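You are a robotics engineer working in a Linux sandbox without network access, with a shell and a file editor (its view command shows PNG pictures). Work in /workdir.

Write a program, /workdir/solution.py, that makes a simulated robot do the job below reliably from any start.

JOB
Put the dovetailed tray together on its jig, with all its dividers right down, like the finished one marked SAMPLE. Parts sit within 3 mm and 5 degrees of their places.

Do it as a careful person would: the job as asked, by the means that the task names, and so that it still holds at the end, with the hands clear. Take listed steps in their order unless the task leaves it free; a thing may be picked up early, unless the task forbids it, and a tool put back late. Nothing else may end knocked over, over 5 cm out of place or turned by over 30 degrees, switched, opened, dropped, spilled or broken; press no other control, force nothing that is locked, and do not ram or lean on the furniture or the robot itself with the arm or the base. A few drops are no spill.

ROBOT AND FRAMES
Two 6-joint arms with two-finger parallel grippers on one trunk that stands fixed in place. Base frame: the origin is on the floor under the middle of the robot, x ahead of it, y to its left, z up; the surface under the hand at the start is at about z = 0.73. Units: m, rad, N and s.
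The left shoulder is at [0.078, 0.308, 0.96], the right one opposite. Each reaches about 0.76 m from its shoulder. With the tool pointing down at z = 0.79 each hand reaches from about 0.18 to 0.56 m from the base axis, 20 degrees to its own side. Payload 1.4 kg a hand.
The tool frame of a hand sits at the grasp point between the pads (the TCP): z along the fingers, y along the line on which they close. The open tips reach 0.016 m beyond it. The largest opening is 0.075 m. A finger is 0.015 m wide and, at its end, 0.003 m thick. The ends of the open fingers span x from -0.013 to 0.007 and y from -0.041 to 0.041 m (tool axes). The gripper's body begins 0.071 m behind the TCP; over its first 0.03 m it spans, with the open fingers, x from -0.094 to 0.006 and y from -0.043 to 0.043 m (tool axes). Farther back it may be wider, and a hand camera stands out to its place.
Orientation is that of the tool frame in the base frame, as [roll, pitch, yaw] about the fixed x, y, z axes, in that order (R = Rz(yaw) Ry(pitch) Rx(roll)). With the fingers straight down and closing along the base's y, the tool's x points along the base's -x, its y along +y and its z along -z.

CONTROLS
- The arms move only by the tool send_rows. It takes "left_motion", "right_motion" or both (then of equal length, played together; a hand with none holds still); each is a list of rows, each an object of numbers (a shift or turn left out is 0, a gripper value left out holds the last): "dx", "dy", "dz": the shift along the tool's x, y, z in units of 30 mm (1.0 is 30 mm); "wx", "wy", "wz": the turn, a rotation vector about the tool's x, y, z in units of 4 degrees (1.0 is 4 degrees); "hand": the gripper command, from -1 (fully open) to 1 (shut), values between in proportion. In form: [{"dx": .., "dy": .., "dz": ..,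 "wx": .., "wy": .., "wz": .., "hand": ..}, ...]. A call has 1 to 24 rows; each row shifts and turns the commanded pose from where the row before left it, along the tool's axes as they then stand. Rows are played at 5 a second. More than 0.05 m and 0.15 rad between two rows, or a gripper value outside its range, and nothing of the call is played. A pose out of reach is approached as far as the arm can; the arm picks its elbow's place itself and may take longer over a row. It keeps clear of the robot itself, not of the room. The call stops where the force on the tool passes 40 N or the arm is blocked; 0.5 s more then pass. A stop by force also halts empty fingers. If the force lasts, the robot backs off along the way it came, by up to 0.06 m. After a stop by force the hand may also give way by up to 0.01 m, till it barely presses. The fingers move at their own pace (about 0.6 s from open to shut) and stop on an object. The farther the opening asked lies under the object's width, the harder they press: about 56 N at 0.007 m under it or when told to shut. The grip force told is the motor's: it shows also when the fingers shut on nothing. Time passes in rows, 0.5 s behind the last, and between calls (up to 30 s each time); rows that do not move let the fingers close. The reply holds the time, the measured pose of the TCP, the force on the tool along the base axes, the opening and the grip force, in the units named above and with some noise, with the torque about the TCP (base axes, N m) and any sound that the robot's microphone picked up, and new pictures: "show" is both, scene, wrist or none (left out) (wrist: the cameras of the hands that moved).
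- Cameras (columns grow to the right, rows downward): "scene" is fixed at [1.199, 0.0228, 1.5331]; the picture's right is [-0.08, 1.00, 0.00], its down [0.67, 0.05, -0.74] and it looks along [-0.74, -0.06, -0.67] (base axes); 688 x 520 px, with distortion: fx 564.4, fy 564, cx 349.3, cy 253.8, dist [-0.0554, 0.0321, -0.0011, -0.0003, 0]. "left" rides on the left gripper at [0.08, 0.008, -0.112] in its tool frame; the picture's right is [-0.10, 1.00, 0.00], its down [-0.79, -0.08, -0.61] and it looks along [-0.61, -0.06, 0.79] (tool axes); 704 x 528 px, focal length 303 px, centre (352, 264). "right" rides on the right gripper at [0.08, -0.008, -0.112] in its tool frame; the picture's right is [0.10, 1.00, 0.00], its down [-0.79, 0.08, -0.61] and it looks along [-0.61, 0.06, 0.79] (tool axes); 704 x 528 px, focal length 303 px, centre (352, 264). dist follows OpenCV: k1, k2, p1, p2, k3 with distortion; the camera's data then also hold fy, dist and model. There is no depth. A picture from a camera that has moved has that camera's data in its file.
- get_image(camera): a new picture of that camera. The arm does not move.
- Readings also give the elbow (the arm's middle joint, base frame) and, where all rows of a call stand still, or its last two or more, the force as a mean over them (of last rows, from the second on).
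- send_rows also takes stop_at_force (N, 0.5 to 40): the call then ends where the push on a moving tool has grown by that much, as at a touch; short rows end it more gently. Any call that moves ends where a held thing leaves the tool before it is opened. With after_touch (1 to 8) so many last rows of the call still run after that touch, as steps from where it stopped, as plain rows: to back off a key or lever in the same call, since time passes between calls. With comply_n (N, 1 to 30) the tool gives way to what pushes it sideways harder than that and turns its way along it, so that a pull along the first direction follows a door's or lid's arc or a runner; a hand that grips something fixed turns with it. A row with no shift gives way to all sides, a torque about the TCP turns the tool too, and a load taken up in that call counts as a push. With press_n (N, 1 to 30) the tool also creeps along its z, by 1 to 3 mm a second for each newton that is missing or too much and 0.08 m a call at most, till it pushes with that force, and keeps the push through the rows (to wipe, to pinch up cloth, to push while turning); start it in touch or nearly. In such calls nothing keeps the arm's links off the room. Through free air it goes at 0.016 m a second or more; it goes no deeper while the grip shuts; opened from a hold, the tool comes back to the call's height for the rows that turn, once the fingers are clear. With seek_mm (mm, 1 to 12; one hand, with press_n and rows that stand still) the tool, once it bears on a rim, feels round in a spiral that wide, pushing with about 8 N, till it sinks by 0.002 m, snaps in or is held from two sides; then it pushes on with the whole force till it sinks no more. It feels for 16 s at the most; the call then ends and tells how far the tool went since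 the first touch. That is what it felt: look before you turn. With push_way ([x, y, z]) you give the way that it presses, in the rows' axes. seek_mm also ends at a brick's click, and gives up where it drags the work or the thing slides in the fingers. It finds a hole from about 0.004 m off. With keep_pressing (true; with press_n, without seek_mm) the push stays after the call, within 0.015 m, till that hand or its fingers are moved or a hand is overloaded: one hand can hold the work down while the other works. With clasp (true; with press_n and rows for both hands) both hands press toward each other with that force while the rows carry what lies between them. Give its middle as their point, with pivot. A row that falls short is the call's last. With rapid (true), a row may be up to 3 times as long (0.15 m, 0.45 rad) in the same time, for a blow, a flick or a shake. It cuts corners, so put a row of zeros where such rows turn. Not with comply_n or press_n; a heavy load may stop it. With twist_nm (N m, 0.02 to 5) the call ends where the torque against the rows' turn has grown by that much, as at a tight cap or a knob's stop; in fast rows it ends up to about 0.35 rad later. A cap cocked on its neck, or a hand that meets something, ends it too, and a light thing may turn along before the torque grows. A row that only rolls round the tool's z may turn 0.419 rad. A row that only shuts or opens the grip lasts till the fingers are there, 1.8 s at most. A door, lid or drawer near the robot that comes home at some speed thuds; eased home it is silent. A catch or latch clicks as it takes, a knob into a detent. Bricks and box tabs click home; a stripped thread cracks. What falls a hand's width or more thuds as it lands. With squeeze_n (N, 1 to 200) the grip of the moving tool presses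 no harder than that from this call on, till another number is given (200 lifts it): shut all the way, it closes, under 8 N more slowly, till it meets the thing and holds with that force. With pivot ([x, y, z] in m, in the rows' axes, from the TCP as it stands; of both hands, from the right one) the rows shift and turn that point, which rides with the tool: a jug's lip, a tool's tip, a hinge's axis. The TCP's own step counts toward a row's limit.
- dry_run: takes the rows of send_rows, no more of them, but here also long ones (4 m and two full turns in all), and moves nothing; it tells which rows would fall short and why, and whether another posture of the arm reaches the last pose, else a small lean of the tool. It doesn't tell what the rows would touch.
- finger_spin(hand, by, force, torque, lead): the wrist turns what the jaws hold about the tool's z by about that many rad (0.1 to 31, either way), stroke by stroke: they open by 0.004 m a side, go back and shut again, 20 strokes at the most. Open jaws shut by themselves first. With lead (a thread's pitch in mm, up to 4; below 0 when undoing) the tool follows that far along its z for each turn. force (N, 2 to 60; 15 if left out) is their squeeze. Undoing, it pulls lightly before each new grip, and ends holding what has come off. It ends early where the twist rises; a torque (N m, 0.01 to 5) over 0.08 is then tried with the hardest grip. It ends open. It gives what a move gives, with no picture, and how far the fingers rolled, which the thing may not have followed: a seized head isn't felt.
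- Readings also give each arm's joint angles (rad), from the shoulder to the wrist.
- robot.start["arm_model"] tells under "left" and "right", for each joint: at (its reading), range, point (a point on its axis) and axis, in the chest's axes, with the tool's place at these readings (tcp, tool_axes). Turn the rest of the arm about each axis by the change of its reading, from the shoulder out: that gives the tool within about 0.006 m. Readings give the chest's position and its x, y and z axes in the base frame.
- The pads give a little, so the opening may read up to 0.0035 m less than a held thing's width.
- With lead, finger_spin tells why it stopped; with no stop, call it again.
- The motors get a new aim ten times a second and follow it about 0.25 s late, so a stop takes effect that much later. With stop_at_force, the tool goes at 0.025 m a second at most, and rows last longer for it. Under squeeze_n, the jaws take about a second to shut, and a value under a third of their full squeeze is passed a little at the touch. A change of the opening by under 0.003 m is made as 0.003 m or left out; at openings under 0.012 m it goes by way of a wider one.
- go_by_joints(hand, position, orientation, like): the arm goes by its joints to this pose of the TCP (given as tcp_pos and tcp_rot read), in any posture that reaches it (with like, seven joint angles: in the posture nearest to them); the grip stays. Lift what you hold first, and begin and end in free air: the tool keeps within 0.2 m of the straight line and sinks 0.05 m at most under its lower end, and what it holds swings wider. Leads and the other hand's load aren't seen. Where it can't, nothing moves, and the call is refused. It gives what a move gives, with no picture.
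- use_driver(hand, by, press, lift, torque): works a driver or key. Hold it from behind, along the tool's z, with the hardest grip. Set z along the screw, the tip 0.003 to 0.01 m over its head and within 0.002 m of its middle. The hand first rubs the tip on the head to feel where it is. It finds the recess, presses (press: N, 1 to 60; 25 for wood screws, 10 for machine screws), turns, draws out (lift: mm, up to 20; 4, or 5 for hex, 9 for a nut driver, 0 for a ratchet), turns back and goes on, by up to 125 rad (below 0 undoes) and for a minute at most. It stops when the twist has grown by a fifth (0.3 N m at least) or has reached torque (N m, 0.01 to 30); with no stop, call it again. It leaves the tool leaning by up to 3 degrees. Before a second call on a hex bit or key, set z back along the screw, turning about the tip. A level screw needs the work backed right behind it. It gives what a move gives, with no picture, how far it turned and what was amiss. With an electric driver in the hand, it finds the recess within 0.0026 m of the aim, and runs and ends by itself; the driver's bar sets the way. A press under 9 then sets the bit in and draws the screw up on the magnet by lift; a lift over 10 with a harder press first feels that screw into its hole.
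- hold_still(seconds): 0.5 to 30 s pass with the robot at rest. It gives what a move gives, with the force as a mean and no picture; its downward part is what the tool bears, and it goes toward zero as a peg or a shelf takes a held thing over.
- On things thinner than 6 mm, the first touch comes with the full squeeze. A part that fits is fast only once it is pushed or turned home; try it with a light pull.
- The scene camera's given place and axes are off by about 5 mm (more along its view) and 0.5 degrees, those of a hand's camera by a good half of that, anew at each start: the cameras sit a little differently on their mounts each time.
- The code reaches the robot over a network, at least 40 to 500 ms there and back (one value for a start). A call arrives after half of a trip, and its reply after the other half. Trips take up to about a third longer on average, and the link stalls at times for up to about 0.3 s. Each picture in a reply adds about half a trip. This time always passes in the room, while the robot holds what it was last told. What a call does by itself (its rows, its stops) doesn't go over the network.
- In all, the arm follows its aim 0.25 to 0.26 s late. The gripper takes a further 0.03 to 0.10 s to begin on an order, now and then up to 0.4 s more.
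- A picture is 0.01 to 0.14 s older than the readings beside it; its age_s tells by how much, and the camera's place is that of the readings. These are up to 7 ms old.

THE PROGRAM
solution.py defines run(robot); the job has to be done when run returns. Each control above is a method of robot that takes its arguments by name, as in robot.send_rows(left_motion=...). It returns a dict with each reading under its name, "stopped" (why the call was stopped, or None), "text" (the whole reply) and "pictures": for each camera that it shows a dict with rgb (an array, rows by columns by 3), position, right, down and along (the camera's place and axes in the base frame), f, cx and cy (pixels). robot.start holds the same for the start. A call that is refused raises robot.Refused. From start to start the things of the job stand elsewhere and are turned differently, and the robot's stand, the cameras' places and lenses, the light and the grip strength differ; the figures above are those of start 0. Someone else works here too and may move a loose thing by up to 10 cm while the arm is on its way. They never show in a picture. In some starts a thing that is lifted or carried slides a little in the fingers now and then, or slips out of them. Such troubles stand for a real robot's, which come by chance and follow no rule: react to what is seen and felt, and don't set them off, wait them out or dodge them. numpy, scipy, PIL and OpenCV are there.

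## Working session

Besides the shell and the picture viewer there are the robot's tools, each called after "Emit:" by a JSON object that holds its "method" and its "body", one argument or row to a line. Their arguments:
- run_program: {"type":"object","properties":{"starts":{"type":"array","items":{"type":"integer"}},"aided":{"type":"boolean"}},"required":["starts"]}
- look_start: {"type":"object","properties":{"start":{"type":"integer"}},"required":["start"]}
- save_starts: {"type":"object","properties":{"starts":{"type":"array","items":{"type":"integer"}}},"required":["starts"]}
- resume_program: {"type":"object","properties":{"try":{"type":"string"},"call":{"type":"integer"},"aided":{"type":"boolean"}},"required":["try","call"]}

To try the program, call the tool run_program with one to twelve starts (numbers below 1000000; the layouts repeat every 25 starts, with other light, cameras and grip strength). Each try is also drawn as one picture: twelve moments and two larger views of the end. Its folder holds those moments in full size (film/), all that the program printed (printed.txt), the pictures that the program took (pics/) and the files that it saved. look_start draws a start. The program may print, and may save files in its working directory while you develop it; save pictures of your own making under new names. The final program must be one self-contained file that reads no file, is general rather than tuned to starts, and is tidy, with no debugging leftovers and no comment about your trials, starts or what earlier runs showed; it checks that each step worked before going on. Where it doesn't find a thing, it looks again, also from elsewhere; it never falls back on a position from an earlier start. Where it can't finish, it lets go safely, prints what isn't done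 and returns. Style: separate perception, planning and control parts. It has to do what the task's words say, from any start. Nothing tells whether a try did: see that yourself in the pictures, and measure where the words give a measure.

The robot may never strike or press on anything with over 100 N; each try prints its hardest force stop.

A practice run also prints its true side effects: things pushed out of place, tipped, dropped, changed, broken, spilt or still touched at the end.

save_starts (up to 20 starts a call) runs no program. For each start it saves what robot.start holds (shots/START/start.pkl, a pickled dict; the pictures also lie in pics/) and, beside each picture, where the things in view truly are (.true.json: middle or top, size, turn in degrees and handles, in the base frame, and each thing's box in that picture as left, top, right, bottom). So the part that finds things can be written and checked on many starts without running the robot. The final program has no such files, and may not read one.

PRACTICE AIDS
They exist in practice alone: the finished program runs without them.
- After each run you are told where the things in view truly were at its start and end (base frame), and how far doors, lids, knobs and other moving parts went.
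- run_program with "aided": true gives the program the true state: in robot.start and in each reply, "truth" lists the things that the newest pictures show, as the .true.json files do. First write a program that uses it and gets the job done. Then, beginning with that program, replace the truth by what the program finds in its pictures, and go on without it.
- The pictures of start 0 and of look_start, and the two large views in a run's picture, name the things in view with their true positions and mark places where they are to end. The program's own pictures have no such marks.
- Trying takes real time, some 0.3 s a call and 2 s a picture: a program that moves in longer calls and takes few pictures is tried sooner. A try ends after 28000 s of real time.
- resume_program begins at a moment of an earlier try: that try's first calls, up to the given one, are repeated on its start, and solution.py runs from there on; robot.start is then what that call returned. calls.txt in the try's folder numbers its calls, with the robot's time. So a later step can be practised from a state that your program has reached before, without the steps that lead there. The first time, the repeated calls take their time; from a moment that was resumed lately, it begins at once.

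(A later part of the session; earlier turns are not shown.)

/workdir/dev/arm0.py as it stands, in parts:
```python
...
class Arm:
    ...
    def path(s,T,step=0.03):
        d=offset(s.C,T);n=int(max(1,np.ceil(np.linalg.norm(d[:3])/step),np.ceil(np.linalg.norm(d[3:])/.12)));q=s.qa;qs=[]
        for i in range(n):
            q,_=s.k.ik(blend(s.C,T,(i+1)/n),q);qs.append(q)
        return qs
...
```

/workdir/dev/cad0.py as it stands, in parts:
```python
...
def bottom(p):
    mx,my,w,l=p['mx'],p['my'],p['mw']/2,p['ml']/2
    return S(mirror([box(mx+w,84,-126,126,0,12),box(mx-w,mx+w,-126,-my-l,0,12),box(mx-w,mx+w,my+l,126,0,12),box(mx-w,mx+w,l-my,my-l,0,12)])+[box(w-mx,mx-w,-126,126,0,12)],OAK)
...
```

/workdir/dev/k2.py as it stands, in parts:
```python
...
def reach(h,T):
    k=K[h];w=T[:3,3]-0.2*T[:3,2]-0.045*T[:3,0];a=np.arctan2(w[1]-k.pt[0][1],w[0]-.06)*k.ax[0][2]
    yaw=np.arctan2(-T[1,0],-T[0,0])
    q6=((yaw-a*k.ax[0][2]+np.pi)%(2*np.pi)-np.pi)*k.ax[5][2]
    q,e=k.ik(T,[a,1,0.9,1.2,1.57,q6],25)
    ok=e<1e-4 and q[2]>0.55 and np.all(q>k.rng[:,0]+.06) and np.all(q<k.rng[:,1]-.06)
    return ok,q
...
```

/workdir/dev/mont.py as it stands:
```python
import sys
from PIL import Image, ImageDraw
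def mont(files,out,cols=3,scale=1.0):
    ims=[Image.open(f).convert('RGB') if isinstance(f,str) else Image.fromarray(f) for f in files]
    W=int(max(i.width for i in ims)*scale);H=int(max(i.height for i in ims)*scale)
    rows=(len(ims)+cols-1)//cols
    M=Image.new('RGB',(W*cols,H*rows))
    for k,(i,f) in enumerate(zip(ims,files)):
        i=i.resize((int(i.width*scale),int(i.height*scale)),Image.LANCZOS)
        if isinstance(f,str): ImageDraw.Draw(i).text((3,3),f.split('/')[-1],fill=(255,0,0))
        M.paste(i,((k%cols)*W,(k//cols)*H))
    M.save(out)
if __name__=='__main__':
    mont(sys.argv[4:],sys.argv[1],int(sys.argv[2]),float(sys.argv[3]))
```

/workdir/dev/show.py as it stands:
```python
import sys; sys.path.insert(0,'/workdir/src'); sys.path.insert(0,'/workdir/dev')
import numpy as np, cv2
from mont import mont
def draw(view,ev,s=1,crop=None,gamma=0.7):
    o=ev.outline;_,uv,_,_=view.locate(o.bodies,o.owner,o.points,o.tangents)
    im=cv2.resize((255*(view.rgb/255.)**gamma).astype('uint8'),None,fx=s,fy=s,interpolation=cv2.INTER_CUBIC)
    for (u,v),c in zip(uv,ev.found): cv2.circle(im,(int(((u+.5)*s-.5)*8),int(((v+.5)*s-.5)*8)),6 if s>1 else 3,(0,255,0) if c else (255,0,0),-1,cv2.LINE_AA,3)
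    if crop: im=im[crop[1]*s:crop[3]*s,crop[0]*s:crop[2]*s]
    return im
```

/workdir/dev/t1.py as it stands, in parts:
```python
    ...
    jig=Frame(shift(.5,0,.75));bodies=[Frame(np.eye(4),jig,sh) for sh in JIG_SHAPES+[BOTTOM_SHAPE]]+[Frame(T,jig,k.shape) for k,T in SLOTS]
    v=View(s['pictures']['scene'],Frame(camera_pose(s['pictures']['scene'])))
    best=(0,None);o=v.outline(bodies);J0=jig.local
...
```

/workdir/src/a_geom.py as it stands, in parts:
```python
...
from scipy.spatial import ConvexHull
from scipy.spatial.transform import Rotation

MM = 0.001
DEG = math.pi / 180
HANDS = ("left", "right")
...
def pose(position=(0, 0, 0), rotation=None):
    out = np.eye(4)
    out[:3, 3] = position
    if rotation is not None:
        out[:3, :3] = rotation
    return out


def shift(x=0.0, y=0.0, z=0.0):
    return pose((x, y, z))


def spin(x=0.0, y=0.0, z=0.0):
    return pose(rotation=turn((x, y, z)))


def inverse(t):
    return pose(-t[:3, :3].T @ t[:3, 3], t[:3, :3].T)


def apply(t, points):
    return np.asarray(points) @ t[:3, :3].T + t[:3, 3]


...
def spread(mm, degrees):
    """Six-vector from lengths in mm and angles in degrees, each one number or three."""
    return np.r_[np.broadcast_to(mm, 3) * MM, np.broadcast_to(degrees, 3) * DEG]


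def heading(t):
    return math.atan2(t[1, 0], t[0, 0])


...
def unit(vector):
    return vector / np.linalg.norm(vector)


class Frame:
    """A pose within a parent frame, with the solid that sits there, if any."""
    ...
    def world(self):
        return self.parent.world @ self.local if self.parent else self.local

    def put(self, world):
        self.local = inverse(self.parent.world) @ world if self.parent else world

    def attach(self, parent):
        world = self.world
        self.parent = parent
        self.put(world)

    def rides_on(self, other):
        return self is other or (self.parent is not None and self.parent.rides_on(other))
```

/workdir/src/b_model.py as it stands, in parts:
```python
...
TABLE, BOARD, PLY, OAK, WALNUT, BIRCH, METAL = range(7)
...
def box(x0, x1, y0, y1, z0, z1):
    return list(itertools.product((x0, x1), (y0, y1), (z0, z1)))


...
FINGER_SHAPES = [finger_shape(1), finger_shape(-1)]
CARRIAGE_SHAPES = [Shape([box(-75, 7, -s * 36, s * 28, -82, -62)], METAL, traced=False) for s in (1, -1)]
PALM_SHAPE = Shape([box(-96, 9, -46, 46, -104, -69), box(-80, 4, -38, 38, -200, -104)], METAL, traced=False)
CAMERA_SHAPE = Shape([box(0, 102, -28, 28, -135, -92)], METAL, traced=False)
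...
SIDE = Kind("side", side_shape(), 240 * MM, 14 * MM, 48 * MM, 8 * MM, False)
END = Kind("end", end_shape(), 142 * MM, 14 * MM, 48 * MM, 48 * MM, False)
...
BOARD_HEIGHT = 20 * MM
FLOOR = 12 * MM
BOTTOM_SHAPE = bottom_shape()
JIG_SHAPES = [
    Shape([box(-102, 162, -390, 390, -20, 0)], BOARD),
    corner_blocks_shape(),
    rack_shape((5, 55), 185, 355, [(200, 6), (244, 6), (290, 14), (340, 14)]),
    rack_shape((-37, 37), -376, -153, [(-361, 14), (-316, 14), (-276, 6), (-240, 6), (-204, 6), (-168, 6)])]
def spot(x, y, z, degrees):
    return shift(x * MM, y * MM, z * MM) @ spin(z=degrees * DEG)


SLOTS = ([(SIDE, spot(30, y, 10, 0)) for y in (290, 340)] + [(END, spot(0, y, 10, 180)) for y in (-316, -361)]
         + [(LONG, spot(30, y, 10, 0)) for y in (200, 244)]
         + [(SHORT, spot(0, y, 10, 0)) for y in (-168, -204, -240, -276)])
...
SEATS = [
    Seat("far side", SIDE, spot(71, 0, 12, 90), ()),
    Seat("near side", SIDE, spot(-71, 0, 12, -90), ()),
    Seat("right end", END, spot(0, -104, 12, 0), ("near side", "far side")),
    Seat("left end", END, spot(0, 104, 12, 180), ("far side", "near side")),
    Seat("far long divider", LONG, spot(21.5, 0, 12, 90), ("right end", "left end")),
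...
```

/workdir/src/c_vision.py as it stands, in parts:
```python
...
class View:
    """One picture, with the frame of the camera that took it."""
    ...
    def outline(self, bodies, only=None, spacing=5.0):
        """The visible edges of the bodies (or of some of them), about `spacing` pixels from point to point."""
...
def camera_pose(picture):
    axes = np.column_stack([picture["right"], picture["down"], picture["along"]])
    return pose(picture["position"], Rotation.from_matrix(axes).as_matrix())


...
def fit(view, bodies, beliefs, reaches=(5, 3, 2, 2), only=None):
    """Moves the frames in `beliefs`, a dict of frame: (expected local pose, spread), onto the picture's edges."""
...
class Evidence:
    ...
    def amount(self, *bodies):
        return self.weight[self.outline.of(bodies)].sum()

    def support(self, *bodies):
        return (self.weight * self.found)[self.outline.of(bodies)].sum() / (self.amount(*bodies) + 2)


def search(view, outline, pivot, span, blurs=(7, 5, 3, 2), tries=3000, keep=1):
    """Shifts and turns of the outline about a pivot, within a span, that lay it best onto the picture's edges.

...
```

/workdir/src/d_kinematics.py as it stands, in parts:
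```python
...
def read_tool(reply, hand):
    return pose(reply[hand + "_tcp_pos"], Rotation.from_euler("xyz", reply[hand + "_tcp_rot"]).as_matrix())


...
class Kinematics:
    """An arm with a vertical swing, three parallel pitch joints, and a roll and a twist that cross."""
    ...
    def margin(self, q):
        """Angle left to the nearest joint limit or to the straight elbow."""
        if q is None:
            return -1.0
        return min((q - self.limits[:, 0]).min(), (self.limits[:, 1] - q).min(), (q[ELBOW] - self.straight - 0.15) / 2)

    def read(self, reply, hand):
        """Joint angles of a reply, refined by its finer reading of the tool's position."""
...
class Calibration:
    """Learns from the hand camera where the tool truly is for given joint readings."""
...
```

View /workdir/pics/a.png

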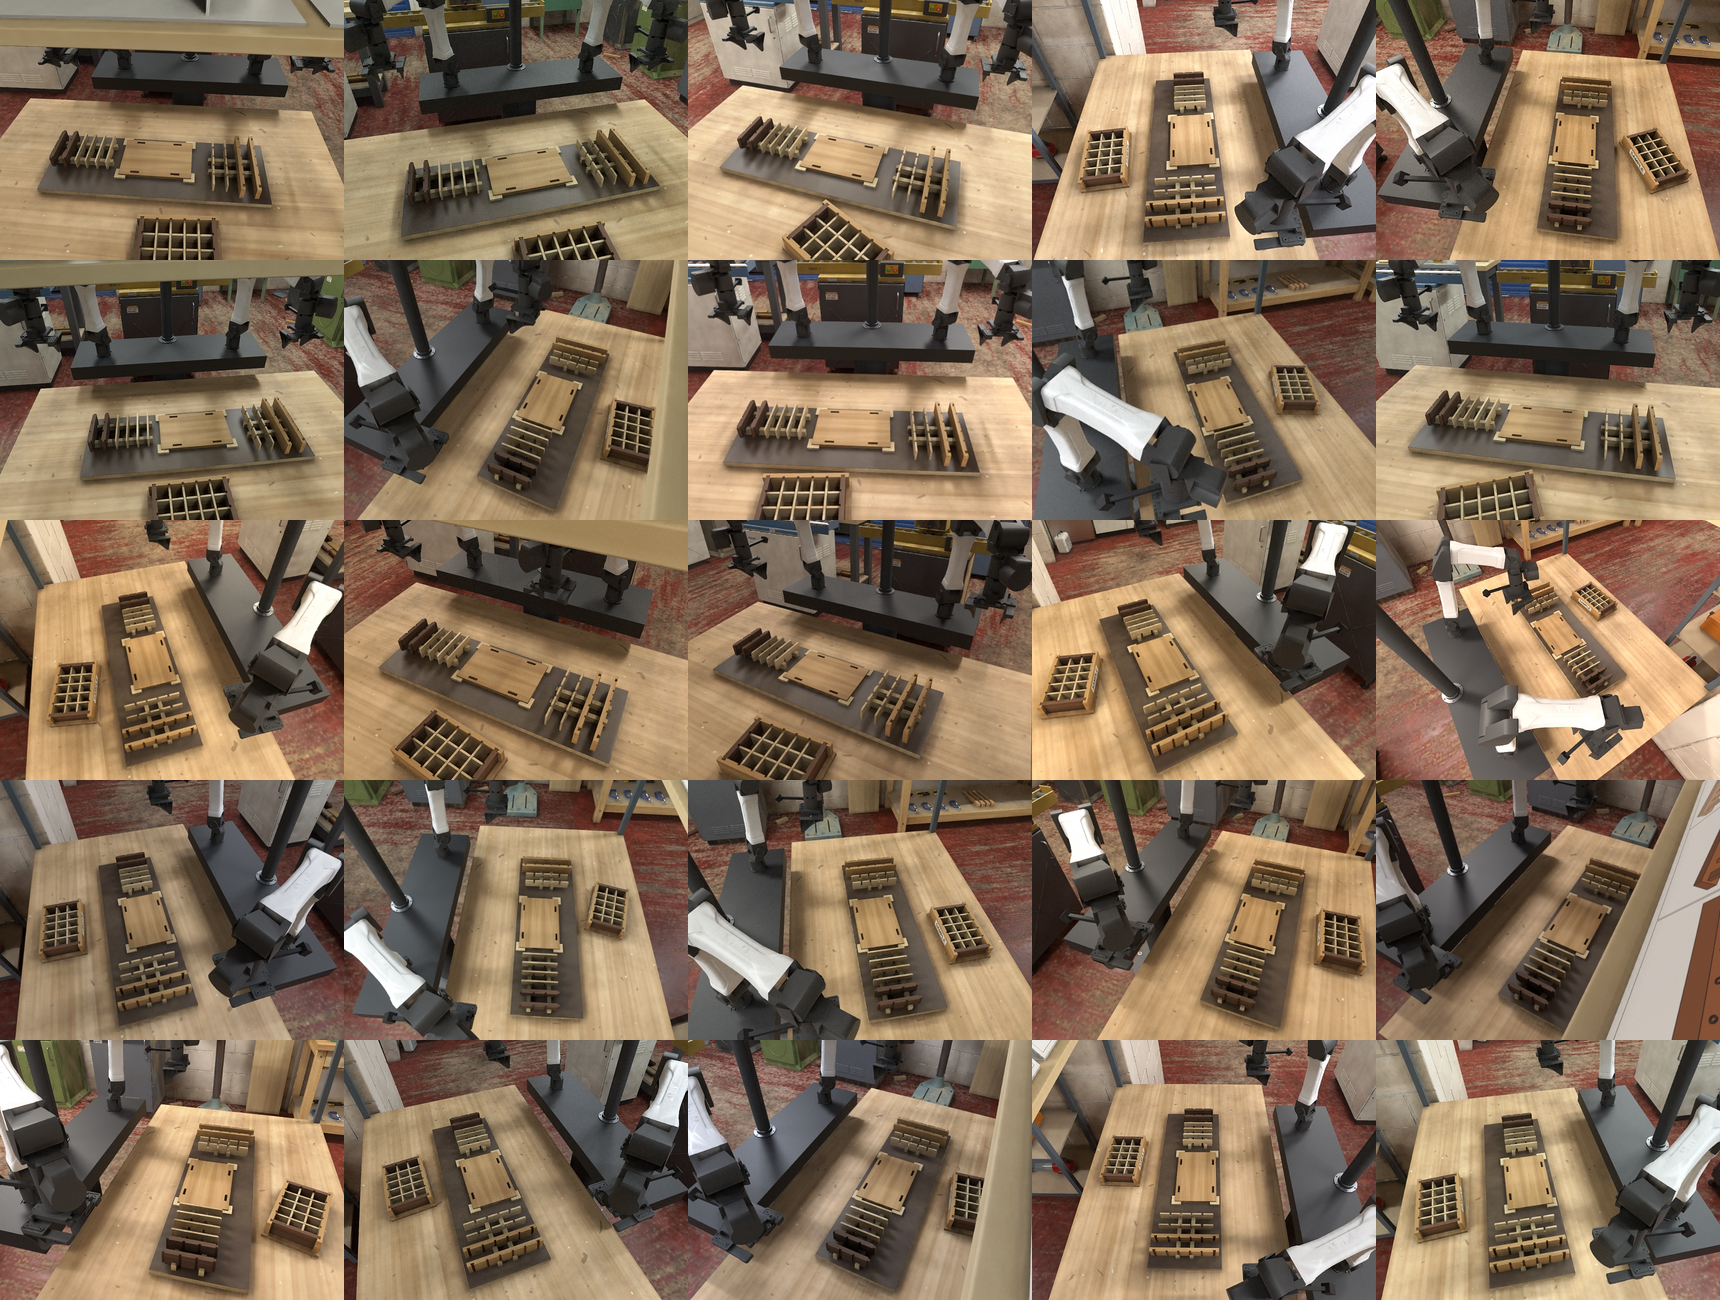

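```bash
cd /workdir && cat > src/e_world.py <<'E'
from d_kinematics import *


# ============================================================================
# Perception: what is where
# ============================================================================

TABLE_HEIGHT = 0.73
GOOD, FAIR = 0.7, 0.5  # shares of the predicted edges that a picture bears out

IN_RACK = spread((2, 0.5, 0.2), (2, 0.3, 0.5))
IN_SEAT = spread((0.3, 0.3, 0.1), (0.5, 0.1, 0.15))
IN_HAND = spread((5, 0.4, 5), (0.6, 4, 0.3))
UNSURE = spread((5, 5, 5), (5, 3, 4))


class Part(Frame):
    """A loose part, expected at `rest` within `play`."""

    def __init__(self, kind, local, parent):
        super().__init__(local, parent, kind.shape)
        self.kind, self.seat = kind, None
        self.rest, self.play = local, IN_RACK

    def leave(self, parent, play, local=None):
        self.attach(parent)
        self.local = self.rest = self.local if local is None else local
        self.play = play


class Hand:
    """The camera of a hand, and the tool and its solids as that camera sees them."""

    def __init__(self, start, name):
        self.camera = Frame(camera_pose(start["pictures"][name]))
        self.tool = Frame(inverse(self.camera.local) @ read_tool(start, name), self.camera)
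        self.nominal = self.tool.local
        self.fingers = [Frame(np.eye(4), self.tool, shape) for shape in FINGER_SHAPES]
        carriages = [Frame(np.eye(4), finger, shape) for finger, shape in zip(self.fingers, CARRIAGE_SHAPES)]
        self.solids = self.fingers + carriages + [Frame(np.eye(4), self.tool, PALM_SHAPE)]
        self.held = None
        self.sightings = 0

    def move(self, tool, opening):
        self.camera.local = tool @ inverse(self.tool.local)
        for finger, sign in zip(self.fingers, (1, -1)):
            finger.local = shift(y=sign * opening / 2)


def between_pads(local):
    """The pose nearest to a held part's that lies flat between the pads."""
    along = unit(local[:3, 0] * (1, 0, 1))
    through = np.array([0.0, math.copysign(1, local[1, 1]), 0.0])
    return pose(local[:3, 3] * (1, 0, 1), np.column_stack([along, through, np.cross(along, through)]))


class World:
    """The jig, its parts and the two hands, kept up to date from pictures."""

    def __init__(self, start):
        self.jig = Frame(shift(0.5, 0, TABLE_HEIGHT + BOARD_HEIGHT))
        self.bottom = Frame(np.eye(4), self.jig, BOTTOM_SHAPE)
        self.fixtures = [Frame(np.eye(4), self.jig, shape) for shape in JIG_SHAPES] + [self.bottom]
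        self.parts = [Part(kind, slot, self.jig) for kind, slot in SLOTS]
        self.hands = {name: Hand(start, name) for name in HANDS}
        self.scene_camera = Frame(camera_pose(start["pictures"]["scene"]))

    def resting(self):
        return self.fixtures + [part for part in self.parts if part.rides_on(self.jig)]

    def bodies(self):
        return self.fixtures + self.parts + [solid for hand in self.hands.values() for solid in hand.solids]

    def seated(self, name):
        return next((part for part in self.parts if part.seat and part.seat.name == name), None)

    def seat_pose(self, seat):
        """Where a seat is, given how the parts that form it stand."""
        if not seat.hosts:
            return self.bottom.world @ seat.spot
        mouths = []
        for name, sign in zip(seat.hosts, (-1, 1)):
            host = self.seated(name)
            mouth = apply(seat.spot, (sign * seat.kind.length / 2, 0, seat.kind.sink))
            if seat.spot[0, 0] < -0.5:
                mouth = apply(seat.spot, (sign * seat.kind.length / 2, 0, seat.kind.sink))
            mouths.append(apply(host.local @ inverse(host.seat.spot), mouth))
        middle, along = (mouths[0] + mouths[1]) / 2, mouths[1] - mouths[0]
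        return self.bottom.world @ shift(middle[0], middle[1], FLOOR) @ spin(z=math.atan2(along[1], along[0]))

    def find_jig(self, picture, camera, camera_spread):
        """Searches a picture for the jig; True if it is found."""
        view, guess, given = View(picture, camera), self.jig.local, camera.local
        things = self.resting()
        best = (FAIR, guess, given)
        for move in search(view, view.outline(things), guess, spread((150, 200, 15), (0, 0, 20)), tries=30000, keep=4):
            camera.local, self.jig.local = given, move @ guess
            level = shift(*self.jig.local[:2, 3], guess[2, 3]) @ spin(z=heading(self.jig.local))
            beliefs = {self.jig: (level, spread((50, 50, 1), (0.05, 0.05, 10))), camera: (given, camera_spread)}
            support = fit(view, things, beliefs, (8, 6, 4, 3, 2, 2)).support(*things)
            if support > best[0]:
                best = (support, self.jig.local, camera.local)
        _, self.jig.local, camera.local = best
        return best[0] > FAIR

    def learn_mount(self, name, picture):
        """Finds from the fingers' outline how the camera sits on its hand."""
        hand = self.hands[name]
        view = View(picture, hand.camera)
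        beliefs = {hand.tool: (hand.nominal, spread(3, 0.3))}
        evidence = fit(view, self.bodies(), beliefs, (14, 12, 10, 8, 6, 4, 3, 2, 2), only=hand.fingers)
        dev.seen(name, view, evidence, "mount")  #DEV
        return evidence.support(*hand.fingers) > GOOD

    def _beliefs(self, hand, expected_camera):
        beliefs = {part: (part.rest, part.play) for part in self.parts if part.rides_on(self.jig)}
        beliefs[self.bottom] = (np.eye(4), spread((0.5, 0.5, 0.05), (0.03, 0.03, 0.2)))
        beliefs[hand.camera] = (expected_camera, spread(10, 3))
        if hand.held:
            beliefs[hand.held] = (between_pads(hand.held.local), IN_HAND)
        return beliefs

    def _best_of(self, view, frame, moves, beliefs, judged, only=None):
        """Fits from each of the frame's candidate places and keeps the fit that the picture bears out best."""
        first, before, best = frame.world, {f: f.local for f in beliefs}, None
        for move in moves:
            for f, local in before.items():
                f.local = local
            frame.put(move @ first)
            evidence = fit(view, self.bodies(), {**beliefs, frame: (beliefs[frame][0] @ inverse(before[frame]) @ frame.local,
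                                                                    beliefs[frame][1])}, (7, 5, 3, 2), only)
            if best is None or evidence.merit(*judged) > best[0].merit(*judged):
                best = evidence, {f: f.local for f in beliefs}
        for f, local in best[1].items():
            f.local = local
        return best[0]

    def track(self, name, picture):
        """Updates the hand's true pose and the parts in view; None if the picture doesn't show the jig."""
        hand = self.hands[name]
        view, bodies, resting = View(picture, hand.camera), self.bodies(), self.resting()
        expected = hand.camera.local
        beliefs = self._beliefs(hand, expected)
        saved = {frame: frame.local for frame in beliefs}
        alone = {hand.camera: beliefs[hand.camera]}
        evidence = fit(view, bodies, alone, (8, 5, 3), resting)
        if evidence.support(*resting) < GOOD or hand.sightings < 2:
            fitted, hand.camera.local = hand.camera.local, expected
            wrist = hand.tool.world @ shift(-0.04, 0, -0.2)
            span = spread(12, 8) if hand.sightings < 2 else spread(8, 3)
            moves = [inverse(move) for move in search(view, view.outline(bodies, resting), wrist, span, tries=8000, keep=3)]
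            evidence = self._best_of(view, hand.camera, moves + [fitted @ inverse(expected)], alone, resting, resting)
        if evidence.support(*resting) < FAIR - 0.1 or evidence.amount(*resting) < 25:
            dev.seen(name, view, evidence, "lost")  #DEV
            for frame, local in saved.items():
                frame.local = local
            return None
        hand.sightings += 1
        if hand.held:
            self._track_held(view, hand)
        for part in self.parts:
            if part.play is UNSURE and part.rides_on(self.jig):
                self._refind(view, part, spread((8, 8, 8), (6, 4, 5)))
        evidence = fit(view, bodies, self._beliefs(hand, expected), (3, 2, 2))
        dev.seen(name, view, evidence, "")  #DEV
        return evidence

    def _track_held(self, view, hand):
        part, bodies = hand.held, self.bodies()
        before = part.local
        beliefs = {part: (between_pads(before), IN_HAND)}
        if fit(view, bodies, beliefs, (5, 3, 2), [part]).support(part) < GOOD:
            fitted, part.local = part.world, before
            moves = search(view, view.outline(bodies, [part]), hand.tool.world, spread((15, 1, 15), (0.5, 15, 0.5)), keep=4)
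            self._best_of(view, part, moves + [fitted @ inverse(part.world)], beliefs, [part], [part])

    def _refind(self, view, part, span):
        bodies, before = self.bodies(), part.local
        beliefs = {part: (before, UNSURE)}
        evidence = fit(view, bodies, beliefs, (6, 4, 3, 2), [part])
        if evidence.support(part) < GOOD:
            fitted, part.local = part.world, before
            moves = search(view, view.outline(bodies, [part]), part.world, span, keep=4)
            evidence = self._best_of(view, part, moves + [fitted @ inverse(part.world)], beliefs, [part], [part])
        if evidence.support(part) > FAIR:
            part.rest = part.local
        else:
            part.local = before
E
python - <<'E'
import re
p='/workdir/src/e_world.py';s=open(p).read()
s=s.replace("""            if seat.spot[0, 0] < -0.5:
                mouth = apply(seat.spot, (sign * seat.kind.length / 2, 0, seat.kind.sink))
""","")
open(p,'w').write(s)
p='/workdir/src/c_vision.py';s=open(p).read()
s=s.replace("""/ (self.amount(*bodies) + 2)
""","""/ (self.amount(*bodies) + 2)

    def merit(self, *bodies):
        return self.support(*bodies) * self.amount(*bodies) ** 0.2
""")
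open(p,'w').write(s)
p='/workdir/src/a_geom.py';s=open(p).read()
s=s.replace("from scipy.spatial.transform import Rotation\n","from scipy.spatial.transform import Rotation\nimport sys; sys.path.insert(0, '/workdir/dev'); import devlog as dev  #DEV\n")
open(p,'w').write(s)
E
cat > src/f_plan.py <<'E'
from e_world import *


# ============================================================================
# Planning: grasps, set-downs and routes
# ============================================================================

TRAVEL_HEIGHT = 82 * MM  # over the board, for the lowest point of a hand or its load
JAW_ROOM = 20 * MM       # how much wider than a part the fingers open round it

Grasp = namedtuple("Grasp", "tool cost")           # the tool's pose in the part's frame
Stop = namedtuple("Stop", "pose lean cost")        # a place for a part, and how it leans while it is put there
Leg = namedtuple("Leg", "hand grasp start stop cost")


def grasps(kind):
    """Pinches on the two faces, along the top edge and tilted within the part's plane."""
    found = []
    for along in (0, -41, 41, -82, 82):
        if abs(along) * MM > kind.length / 2 - 15 * MM:
            continue
        for facing, tilt, depth in itertools.product((0, math.pi), range(-14, 36, 7), (13, 9)):
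            tool = spin(z=facing) @ shift(along * MM, 0, kind.height - depth * MM) @ spin(y=math.pi - tilt * DEG)
            overhang = (along * MM) ** 2 * kind.length * kind.thickness * 1e5
            cost = overhang + ((tilt - 14) / 30) ** 2 + (0.3 if depth < 13 else 0) + (0.5 if along > 0 else 0)
            found.append(Grasp(tool @ shift(x=3 * MM), cost))
    return found


def leaning(stop):
    """The pose in which a part arrives at a stop."""
    return stop.pose @ shift(z=-4 * MM) @ spin(x=stop.lean) @ shift(z=4 * MM)


def set_downs(kind):
    """Places on the tray's bottom where a part stands safely while it is gripped anew."""
    if kind is SIDE:
        return [spot(sx * 56, sy * 98, 12, -sx * sy * 45 + flip)
                for sx, sy, flip in itertools.product((-1, 1), (-1, 1), (0, 180))]
    if kind is END:
        return [spot(x, y, 12, degrees) for x, y in ((-10, 0), (-10, -15), (-10, 15))
                for degrees in (60, 90, 120, -60, -90, -120)]
    return []


def gripper_solids(tool, opening):
    solids = [(shape, tool @ shift(y=sign * opening / 2)) for shape, sign in zip(FINGER_SHAPES, (1, -1))]
    return solids + [(PALM_SHAPE, tool), (CAMERA_SHAPE, tool)]


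def clearance(solids, obstacles, enough=8 * MM):
    """Least gap between solids, given as (shape, pose), and frames."""
    gap = enough
    for obstacle in obstacles:
        back = inverse(obstacle.world)
        for shape, place in solids:
            relative = back @ place
            gap = obstacle.shape.gap(apply(relative, shape.probes), gap)
            if gap > 0:
                gap = shape.gap(apply(inverse(relative), obstacle.shape.probes), gap)
            if gap <= 0:
                return gap
    return gap


def lowest(solids):
    return min(apply(place, box(*np.column_stack([shape.low, shape.high]).ravel()))[:, 2].min()
               if shape.material != METAL else apply(place, shape.probes)[:, 2].min() for shape, place in solids)


class Planner:
    """Chooses which part goes to a seat, and by which hands and grasps."""

    def __init__(self, world, calibrations):
        self.world, self.calibrations = world, calibrations

    def strain(self, hand, tool, exact=False):
        """Cost of working at a pose and above it: it grows toward the end of the arm's reach."""
        calibration = self.calibrations[hand]
        kinematics, least = calibration.kinematics, 1.0
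        for lift in (0.0, 0.06):
            q = kinematics.inverse(shift(z=lift) @ tool)
            if exact and q is not None:
                q = calibration.inverse(shift(z=lift) @ tool, q)
            least = min(least, kinematics.margin(q))
            if least < (0.06 if exact else 0.02):
                return math.inf
        return 40 * max(0.0, 0.28 - least) ** 2 / max(0.5, min(1.0, least / 0.15))

    def _crowding(self, part, tool):
        others = [body for body in self.world.resting() if body is not part]
        gap = clearance(gripper_solids(tool, part.kind.thickness + JAW_ROOM), others)
        return math.inf if gap < 2 * MM else max(0.0, 5 - gap / MM) / 4

    def best_leg(self, part, start, stops, hands=HANDS, tries=12):
        """The cheapest way to carry a part from a pose to one of some stops in one grip, or None."""
        rough = []
        for hand, grasp in itertools.product(hands, grasps(part.kind)):
            cost = grasp.cost + self.strain(hand, start @ grasp.tool)
            if cost < math.inf:
                for stop in stops:
                    rough.append(Leg(hand, grasp, start, stop, cost + stop.cost + self.strain(hand, leaning(stop) @ grasp.tool)))
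        best, checked = None, 0
        for leg in sorted(rough, key=lambda leg: leg.cost):
            if leg.cost == math.inf or checked >= tries or (best and leg.cost > best.cost + 0.5):
                break
            cost = leg.grasp.cost + leg.stop.cost
            for tool in (start @ leg.grasp.tool, leaning(leg.stop) @ leg.grasp.tool):
                cost += self.strain(leg.hand, tool, exact=True)
                if cost < math.inf:
                    cost += self._crowding(part, tool)
            if cost < math.inf:
                checked += 1
                if not best or cost < best.cost:
                    best = leg._replace(cost=cost)
        return best

    def stops_at(self, seat):
        place = self.world.seat_pose(seat)
        if seat.kind is SIDE:
            toward_robot = -math.copysign(1, place[:2, 1] @ -place[:2, 3])
            return [Stop(place, toward_robot * degrees * DEG, (degrees / 6) ** 2) for degrees in (0, 3, 6, 9, 12, 15)]
        return [Stop(place @ spin(z=flip), 0.0, 0.0) for flip in ((0, math.pi) if seat.kind.reversible else (0,))]

    def route(self, seat, parts):
        """The part for a seat and the legs that take it there, or None."""
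        stops, routes = self.stops_at(seat), []
        for part in parts:
            leg = self.best_leg(part, part.world, stops)
            if leg:
                routes.append((leg.cost, part, [leg]))
        if min((route[0] for route in routes), default=math.inf) > 4:
            for local in set_downs(seat.kind):
                place = self.world.bottom.world @ local
                others = [body for body in self.world.resting() if body is not self.world.bottom and body not in parts]
                if clearance([(seat.kind.shape, place)], others) < 3.5 * MM:
                    continue
                second = self.best_leg(parts[0], place, stops, tries=4)
                for part in parts if second else ():
                    first = self.best_leg(part, part.world, [Stop(place, 0.0, 0.0)], tries=4)
                    if first:
                        routes.append((3 + first.cost + second.cost, part, [first, second]))
        return min(routes, key=lambda route: route[0])[1:] if routes else None
E
cat > dev/devlog.py <<'E'
import pickle,os,time,numpy as np
ON=False;N=0;LOG=[];SAVE=True;robot=None;T0=time.time()
def start(r):
    global ON,robot
    ON=True;robot=r;os.makedirs('dbg',exist_ok=True)
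def say(*a):
    if ON:
        with open('dev.txt','a') as f: print(*a,file=f)
def vec(v,k=(1000,1000,1000,57.3,57.3,57.3)): return '['+' '.join(f'{x*y:.1f}' for x,y in zip(v,k))+']'
def mr(v): return '['+' '.join(f'{x*1000:.0f}' for x in v)+']'
def log(*a):
    if ON: LOG.append(a)
def seen(name,view,ev,tag):
    global N
    if not ON: return
    import cv2
    from show import draw
    N+=1
    cv2.imwrite(f'dbg/{N:03d}.jpg',draw(view,ev,2)[...,::-1],[1,85])
    if tag: say(f'  pic {N} {name} {tag} {ev.support(*ev.outline.bodies):.2f}')
def end():
    if ON: pickle.dump(LOG,open('log.pkl','wb'))
E
cat > dev/t2.py <<'E'
from show import *
import time,pickle,json,glob
from f_plan import *
def gdesc(kind,g):
    T=g.tool@shift(x=-3*MM);f=T[0,0]<0
    return f"{'A' if f else 'B'} u={T[0,3]*1000*(1 if f else -1):.0f} tilt={np.degrees(np.arcsin(T[0,2]))*(1 if f else -1):.0f} d={(kind.height-T[2,3])*1000:.0f}"
for n in [int(a) for a in sys.argv[1:]]:
    s=pickle.load(open(f'shots/{n}/start.pkl','rb'));w=World(s)
    ok=w.find_jig(s['pictures']['scene'],w.scene_camera,spread(5,.5));print('START',n,ok,(w.jig.local[:3,3]*1000).round(),round(heading(w.jig.local)/DEG,1))
    P=Planner(w,{h:Calibration(Kinematics(s,h)) for h in HANDS})
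    for seat in SEATS:
        t=time.time();r=P.route(seat,[p for p in w.parts if p.kind is seat.kind and not p.seat])
        if not r: print(seat.name,'NO ROUTE');part=[p for p in w.parts if p.kind is seat.kind and not p.seat][0]
        else:
            part,legs=r
            print(f'{seat.name:18s} y={part.local[1,3]*1000:.0f}',' | '.join(f"{l.hand} {gdesc(seat.kind,l.grasp)} yaw={heading(l.stop.pose)/DEG:.0f} lean={l.stop.lean/DEG:.0f} c={l.cost:.1f}" for l in legs),f'{time.time()-t:.1f}s')
        part.leave(w.bottom,IN_SEAT,seat.spot);part.seat=seat
E
python dev/t2.py 0 2 14 3 5
```

```text
START 0 True [522. -93. 750.] -0.1
far side           y=290 left A u=0 tilt=21 d=13 yaw=45 lean=0 c=0.3 | right A u=-41 tilt=35 d=13 yaw=90 lean=-6 c=2.6 1.0s
near side          y=340 left A u=0 tilt=35 d=13 yaw=-90 lean=0 c=0.5 0.2s
right end          y=-316 right B u=-0 tilt=14 d=13 yaw=120 lean=0 c=0.1 | right A u=0 tilt=7 d=13 yaw=-0 lean=0 c=0.2 2.5s
left end           y=-361 right B u=-0 tilt=28 d=13 yaw=180 lean=0 c=0.3 0.1s
far long divider NO ROUTE
near long divider  y=244 left A u=-41 tilt=35 d=9 yaw=-90 lean=0 c=1.6 0.1s
short divider 1    y=-168 right A u=0 tilt=21 d=9 yaw=-0 lean=0 c=0.6 0.4s
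short divider 2    y=-204 right A u=0 tilt=21 d=9 yaw=-0 lean=0 c=0.5 0.4s
short divider 3    y=-240 right A u=0 tilt=21 d=9 yaw=-0 lean=0 c=0.5 0.3s
short divider 4    y=-276 right A u=0 tilt=21 d=9 yaw=-0 lean=0 c=0.5 0.2s
START 2 True [536.  16. 750.] -0.8
far side           y=290 left A u=0 tilt=21 d=13 yaw=44 lean=0 c=0.1 | right A u=-82 tilt=35 d=13 yaw=89 lean=-12 c=7.0 0.9s
near side          y=340 left A u=0 tilt=21 d=13 yaw=-91 lean=0 c=0.1 0.2s
right end          y=-316 right B u=-0 tilt=35 d=13 yaw=-91 lean=0 c=0.7 | left A u=-41 tilt=35 d=9 yaw=-1 lean=0 c=2.1 1.5s
left end NO ROUTE
far long divider   y=200 left A u=-41 tilt=35 d=9 yaw=-91 lean=0 c=4.1 0.2s
near long divider  y=244 left A u=0 tilt=28 d=13 yaw=-91 lean=0 c=0.4 0.1s
short divider 1 NO ROUTE
short divider 2 NO ROUTE
short divider 3    y=-240 right A u=0 tilt=28 d=9 yaw=-1 lean=0 c=1.3 0.2s
short divider 4    y=-276 right A u=0 tilt=21 d=9 yaw=-1 lean=0 c=0.7 0.1s
START 14 True [534. 105. 750.] -0.0
far side           y=290 left A u=0 tilt=21 d=13 yaw=45 lean=0 c=0.1 | left A u=0 tilt=-7 d=13 yaw=90 lean=-12 c=4.9 0.9s
near side          y=340 left A u=0 tilt=21 d=13 yaw=-90 lean=0 c=0.1 0.1s
right end NO ROUTE
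left end           y=-361 right B u=-41 tilt=35 d=9 yaw=-120 lean=0 c=1.9 | left B u=-0 tilt=21 d=13 yaw=180 lean=0 c=0.1 1.5s
far long divider   y=200 left A u=0 tilt=35 d=13 yaw=-90 lean=0 c=0.7 0.2s
near long divider  y=244 left A u=0 tilt=14 d=13 yaw=-90 lean=0 c=0.0 0.1s
short divider 1 NO ROUTE
short divider 2 NO ROUTE
short divider 3 NO ROUTE
short divider 4 NO ROUTE
START 3 True [481.   4. 750.] 0.2
far side           y=290 left A u=0 tilt=7 d=13 yaw=-135 lean=0 c=0.1 | left B u=-41 tilt=35 d=13 yaw=90 lean=-3 c=1.4 1.2s
near side          y=340 left A u=0 tilt=14 d=13 yaw=-90 lean=0 c=0.0 0.2s
right end          y=-316 right B u=-0 tilt=21 d=13 yaw=-90 lean=0 c=0.1 | left A u=0 tilt=35 d=13 yaw=0 lean=0 c=1.1 3.0s
left end           y=-361 right B u=-41 tilt=28 d=13 yaw=-180 lean=0 c=1.6 0.1s
far long divider   y=200 left A u=0 tilt=28 d=13 yaw=-90 lean=0 c=0.2 0.2s
near long divider  y=244 left A u=0 tilt=14 d=13 yaw=-90 lean=0 c=0.0 0.1s
short divider 1    y=-168 right A u=0 tilt=28 d=9 yaw=0 lean=0 c=1.4 0.4s
short divider 2    y=-204 right A u=0 tilt=21 d=9 yaw=0 lean=0 c=0.6 0.3s
short divider 3    y=-240 right A u=0 tilt=21 d=9 yaw=0 lean=0 c=0.5 0.3s
short divider 4    y=-276 right A u=0 tilt=21 d=9 yaw=0 lean=0 c=0.5 0.2s
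START 5 True [494.  60. 750.] 0.1
far side           y=290 left A u=0 tilt=14 d=13 yaw=45 lean=0 c=0.0 | left A u=0 tilt=-14 d=13 yaw=90 lean=-3 c=2.3 1.1s
near side          y=340 left A u=0 tilt=14 d=13 yaw=-90 lean=0 c=0.0 0.2s
right end          y=-316 right B u=-0 tilt=35 d=13 yaw=-90 lean=0 c=0.5 | left A u=0 tilt=28 d=13 yaw=0 lean=0 c=0.3 2.4s
left end           y=-361 right B u=-0 tilt=28 d=13 yaw=-120 lean=0 c=0.2 | left B u=-0 tilt=14 d=13 yaw=-180 lean=0 c=0.0 1.8s
far long divider   y=200 left A u=0 tilt=21 d=13 yaw=-90 lean=0 c=0.1 0.3s
near long divider  y=244 left A u=0 tilt=14 d=13 yaw=-90 lean=0 c=0.0 0.2s
short divider 1 NO ROUTE
short divider 2 NO ROUTE
short divider 3    y=-240 right A u=0 tilt=28 d=9 yaw=0 lean=0 c=1.2 0.2s
short divider 4    y=-276 right A u=0 tilt=21 d=9 yaw=0 lean=0 c=0.5 0.1s
```

```bash
cd /workdir && python - <<'E'
p='/workdir/src/f_plan.py';s=open(p).read()
s=s.replace('''Stop = namedtuple("Stop", "pose lean cost")        # a place for a part, and how it leans while it is put there
''','''Stop = namedtuple("Stop", "pose lean short cost")  # a place for a part, its lean there, and how far above it is let go
''')
s=s.replace('''    for along in (0, -41, 41, -82, 82):
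        if abs(along) * MM > kind.length / 2 - 15 * MM:''','''    for along in (0, -36, -44, 41, -76, -86):
        if abs(along) * MM > kind.length / 2 - 15 * MM:''')
s=s.replace('range(-14, 36, 7), (13, 9))','range(-14, 43, 7), (13, 9))')
s=s.replace('''(0.5 if along > 0 else 0)
''','''(0.5 if along > 0 else 0)
            cost += 1.5 if tilt > 35 else 0
''')
s=s.replace('''def leaning(stop):
    """The pose in which a part arrives at a stop."""
    return stop.pose @ shift(z=-4 * MM) @ spin(x=stop.lean) @ shift(z=4 * MM)''','''def arrival(stop):
    """The pose in which a part is let go at a stop."""
    return stop.pose @ shift(z=stop.short - 4 * MM) @ spin(x=stop.lean) @ shift(z=4 * MM)''')
s=s.replace('leaning(','arrival(')
s=s.replace('degrees * DEG, (degrees / 6) ** 2)','degrees * DEG, 0.0, (degrees / 6) ** 2)')
s=s.replace('''        return [Stop(place @ spin(z=flip), 0.0, 0.0) for flip in ((0, math.pi) if seat.kind.reversible else (0,))]''','''        return [Stop(place @ spin(z=flip), 0.0, short * MM, short / 20)
                for flip in ((0, math.pi) if seat.kind.reversible else (0,)) for short in (0, 8, 16)]''')
s=s.replace('[Stop(place, 0.0, 0.0)]','[Stop(place, 0.0, 0.0, 0.0)]')
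open(p,'w').write(s)
p='/workdir/dev/t2.py';s=open(p).read()
s=s.replace("lean={l.stop.lean/DEG:.0f}","lean={l.stop.lean/DEG:.0f} sh={l.stop.short*1000:.0f}")
open(p,'w').write(s)
E
python dev/t2.py 0 2 14 9
```

```text
START 0 True [522. -93. 750.] -0.1
far side           y=290 left A u=0 tilt=21 d=13 yaw=45 lean=0 sh=0 c=0.3 | right A u=-36 tilt=35 d=13 yaw=90 lean=-6 sh=0 c=2.5 1.6s
near side          y=340 left A u=0 tilt=35 d=13 yaw=-90 lean=0 sh=0 c=0.5 0.3s
right end          y=-316 right B u=-0 tilt=14 d=13 yaw=120 lean=0 sh=0 c=0.1 | right A u=0 tilt=7 d=13 yaw=-0 lean=0 sh=0 c=0.2 4.4s
left end           y=-361 right B u=-0 tilt=28 d=13 yaw=180 lean=0 sh=0 c=0.3 0.2s
far long divider   y=200 right A u=-76 tilt=35 d=13 yaw=90 lean=0 sh=16 c=2.9 0.3s
near long divider  y=244 left A u=-44 tilt=35 d=9 yaw=-90 lean=0 sh=0 c=1.5 0.2s
short divider 1    y=-168 right A u=0 tilt=21 d=13 yaw=-0 lean=0 sh=8 c=0.5 1.4s
short divider 2    y=-204 right A u=0 tilt=21 d=13 yaw=-0 lean=0 sh=8 c=0.5 1.1s
short divider 3    y=-240 right A u=0 tilt=14 d=13 yaw=-0 lean=0 sh=8 c=0.4 0.7s
short divider 4    y=-276 right A u=0 tilt=14 d=13 yaw=-0 lean=0 sh=8 c=0.4 0.4s
START 2 True [536.  16. 750.] -0.8
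far side           y=290 left A u=0 tilt=21 d=13 yaw=44 lean=0 sh=0 c=0.1 | right A u=-76 tilt=35 d=13 yaw=89 lean=-12 sh=0 c=6.8 1.5s
near side          y=340 left A u=0 tilt=21 d=13 yaw=-91 lean=0 sh=0 c=0.1 0.3s
right end          y=-316 right B u=-0 tilt=35 d=13 yaw=-91 lean=0 sh=0 c=0.7 | left A u=-36 tilt=35 d=13 yaw=-1 lean=0 sh=0 c=1.4 3.0s
left end           y=-361 right B u=-44 tilt=42 d=9 yaw=179 lean=0 sh=8 c=5.6 2.4s
far long divider   y=200 left A u=-76 tilt=35 d=13 yaw=-91 lean=0 sh=16 c=3.3 0.5s
near long divider  y=244 left A u=-44 tilt=21 d=13 yaw=-91 lean=0 sh=0 c=0.4 0.2s
short divider 1    y=-204 right A u=-44 tilt=35 d=9 yaw=-1 lean=0 sh=16 c=2.5 0.7s
short divider 2    y=-168 right A u=0 tilt=35 d=9 yaw=-1 lean=0 sh=8 c=1.4 0.8s
short divider 3    y=-240 right A u=0 tilt=28 d=13 yaw=-1 lean=0 sh=8 c=0.9 0.6s
short divider 4    y=-276 right A u=0 tilt=21 d=13 yaw=-1 lean=0 sh=8 c=0.7 0.4s
START 14 True [534. 105. 750.] -0.0
far side           y=290 left A u=0 tilt=21 d=13 yaw=45 lean=0 sh=0 c=0.1 | left A u=0 tilt=-7 d=13 yaw=90 lean=-12 sh=0 c=4.9 1.5s
near side          y=340 left A u=0 tilt=21 d=13 yaw=-90 lean=0 sh=0 c=0.1 0.2s
right end          y=-316 right B u=-36 tilt=42 d=13 yaw=-90 lean=0 sh=0 c=3.1 | left A u=0 tilt=28 d=13 yaw=-0 lean=0 sh=0 c=0.3 3.3s
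left end           y=-361 right B u=-36 tilt=35 d=13 yaw=-120 lean=0 sh=0 c=1.3 | left B u=-0 tilt=21 d=13 yaw=180 lean=0 sh=0 c=0.1 3.0s
far long divider   y=200 left A u=0 tilt=35 d=13 yaw=-90 lean=0 sh=0 c=0.7 0.5s
near long divider  y=244 left A u=0 tilt=14 d=13 yaw=-90 lean=0 sh=0 c=0.0 0.2s
short divider 1    y=-168 left A u=-44 tilt=35 d=9 yaw=-0 lean=0 sh=16 c=2.5 0.6s
short divider 2    y=-204 left A u=-44 tilt=35 d=9 yaw=-0 lean=0 sh=16 c=3.2 0.5s
short divider 3    y=-240 right A u=-44 tilt=35 d=9 yaw=-0 lean=0 sh=16 c=2.6 0.4s
short divider 4    y=-276 right A u=0 tilt=35 d=9 yaw=-0 lean=0 sh=8 c=1.5 0.3s
START 9 True [529.  55. 750.] -0.1
far side           y=290 left A u=0 tilt=14 d=13 yaw=45 lean=0 sh=0 c=0.0 | left A u=0 tilt=-14 d=13 yaw=90 lean=-12 sh=0 c=5.8 1.6s
near side          y=340 left A u=0 tilt=21 d=13 yaw=-90 lean=0 sh=0 c=0.1 0.3s
right end          y=-316 right B u=-36 tilt=35 d=13 yaw=-90 lean=0 sh=0 c=0.8 | left A u=-36 tilt=28 d=13 yaw=-0 lean=0 sh=0 c=0.6 3.3s
left end           y=-361 right B u=-36 tilt=28 d=13 yaw=-120 lean=0 sh=0 c=0.6 | left B u=41 tilt=28 d=13 yaw=180 lean=0 sh=0 c=3.8 2.1s
far long divider   y=200 left A u=0 tilt=35 d=13 yaw=-90 lean=0 sh=0 c=1.0 0.5s
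near long divider  y=244 left A u=0 tilt=21 d=13 yaw=-90 lean=0 sh=0 c=0.1 0.2s
short divider 1    y=-168 left A u=-44 tilt=42 d=9 yaw=-0 lean=0 sh=16 c=4.5 0.6s
short divider 2    y=-204 right A u=-44 tilt=35 d=9 yaw=-0 lean=0 sh=16 c=2.3 0.6s
short divider 3    y=-240 right A u=0 tilt=35 d=9 yaw=-0 lean=0 sh=8 c=1.2 0.6s
short divider 4    y=-276 right A u=0 tilt=28 d=13 yaw=-0 lean=0 sh=8 c=0.8 0.3s
```

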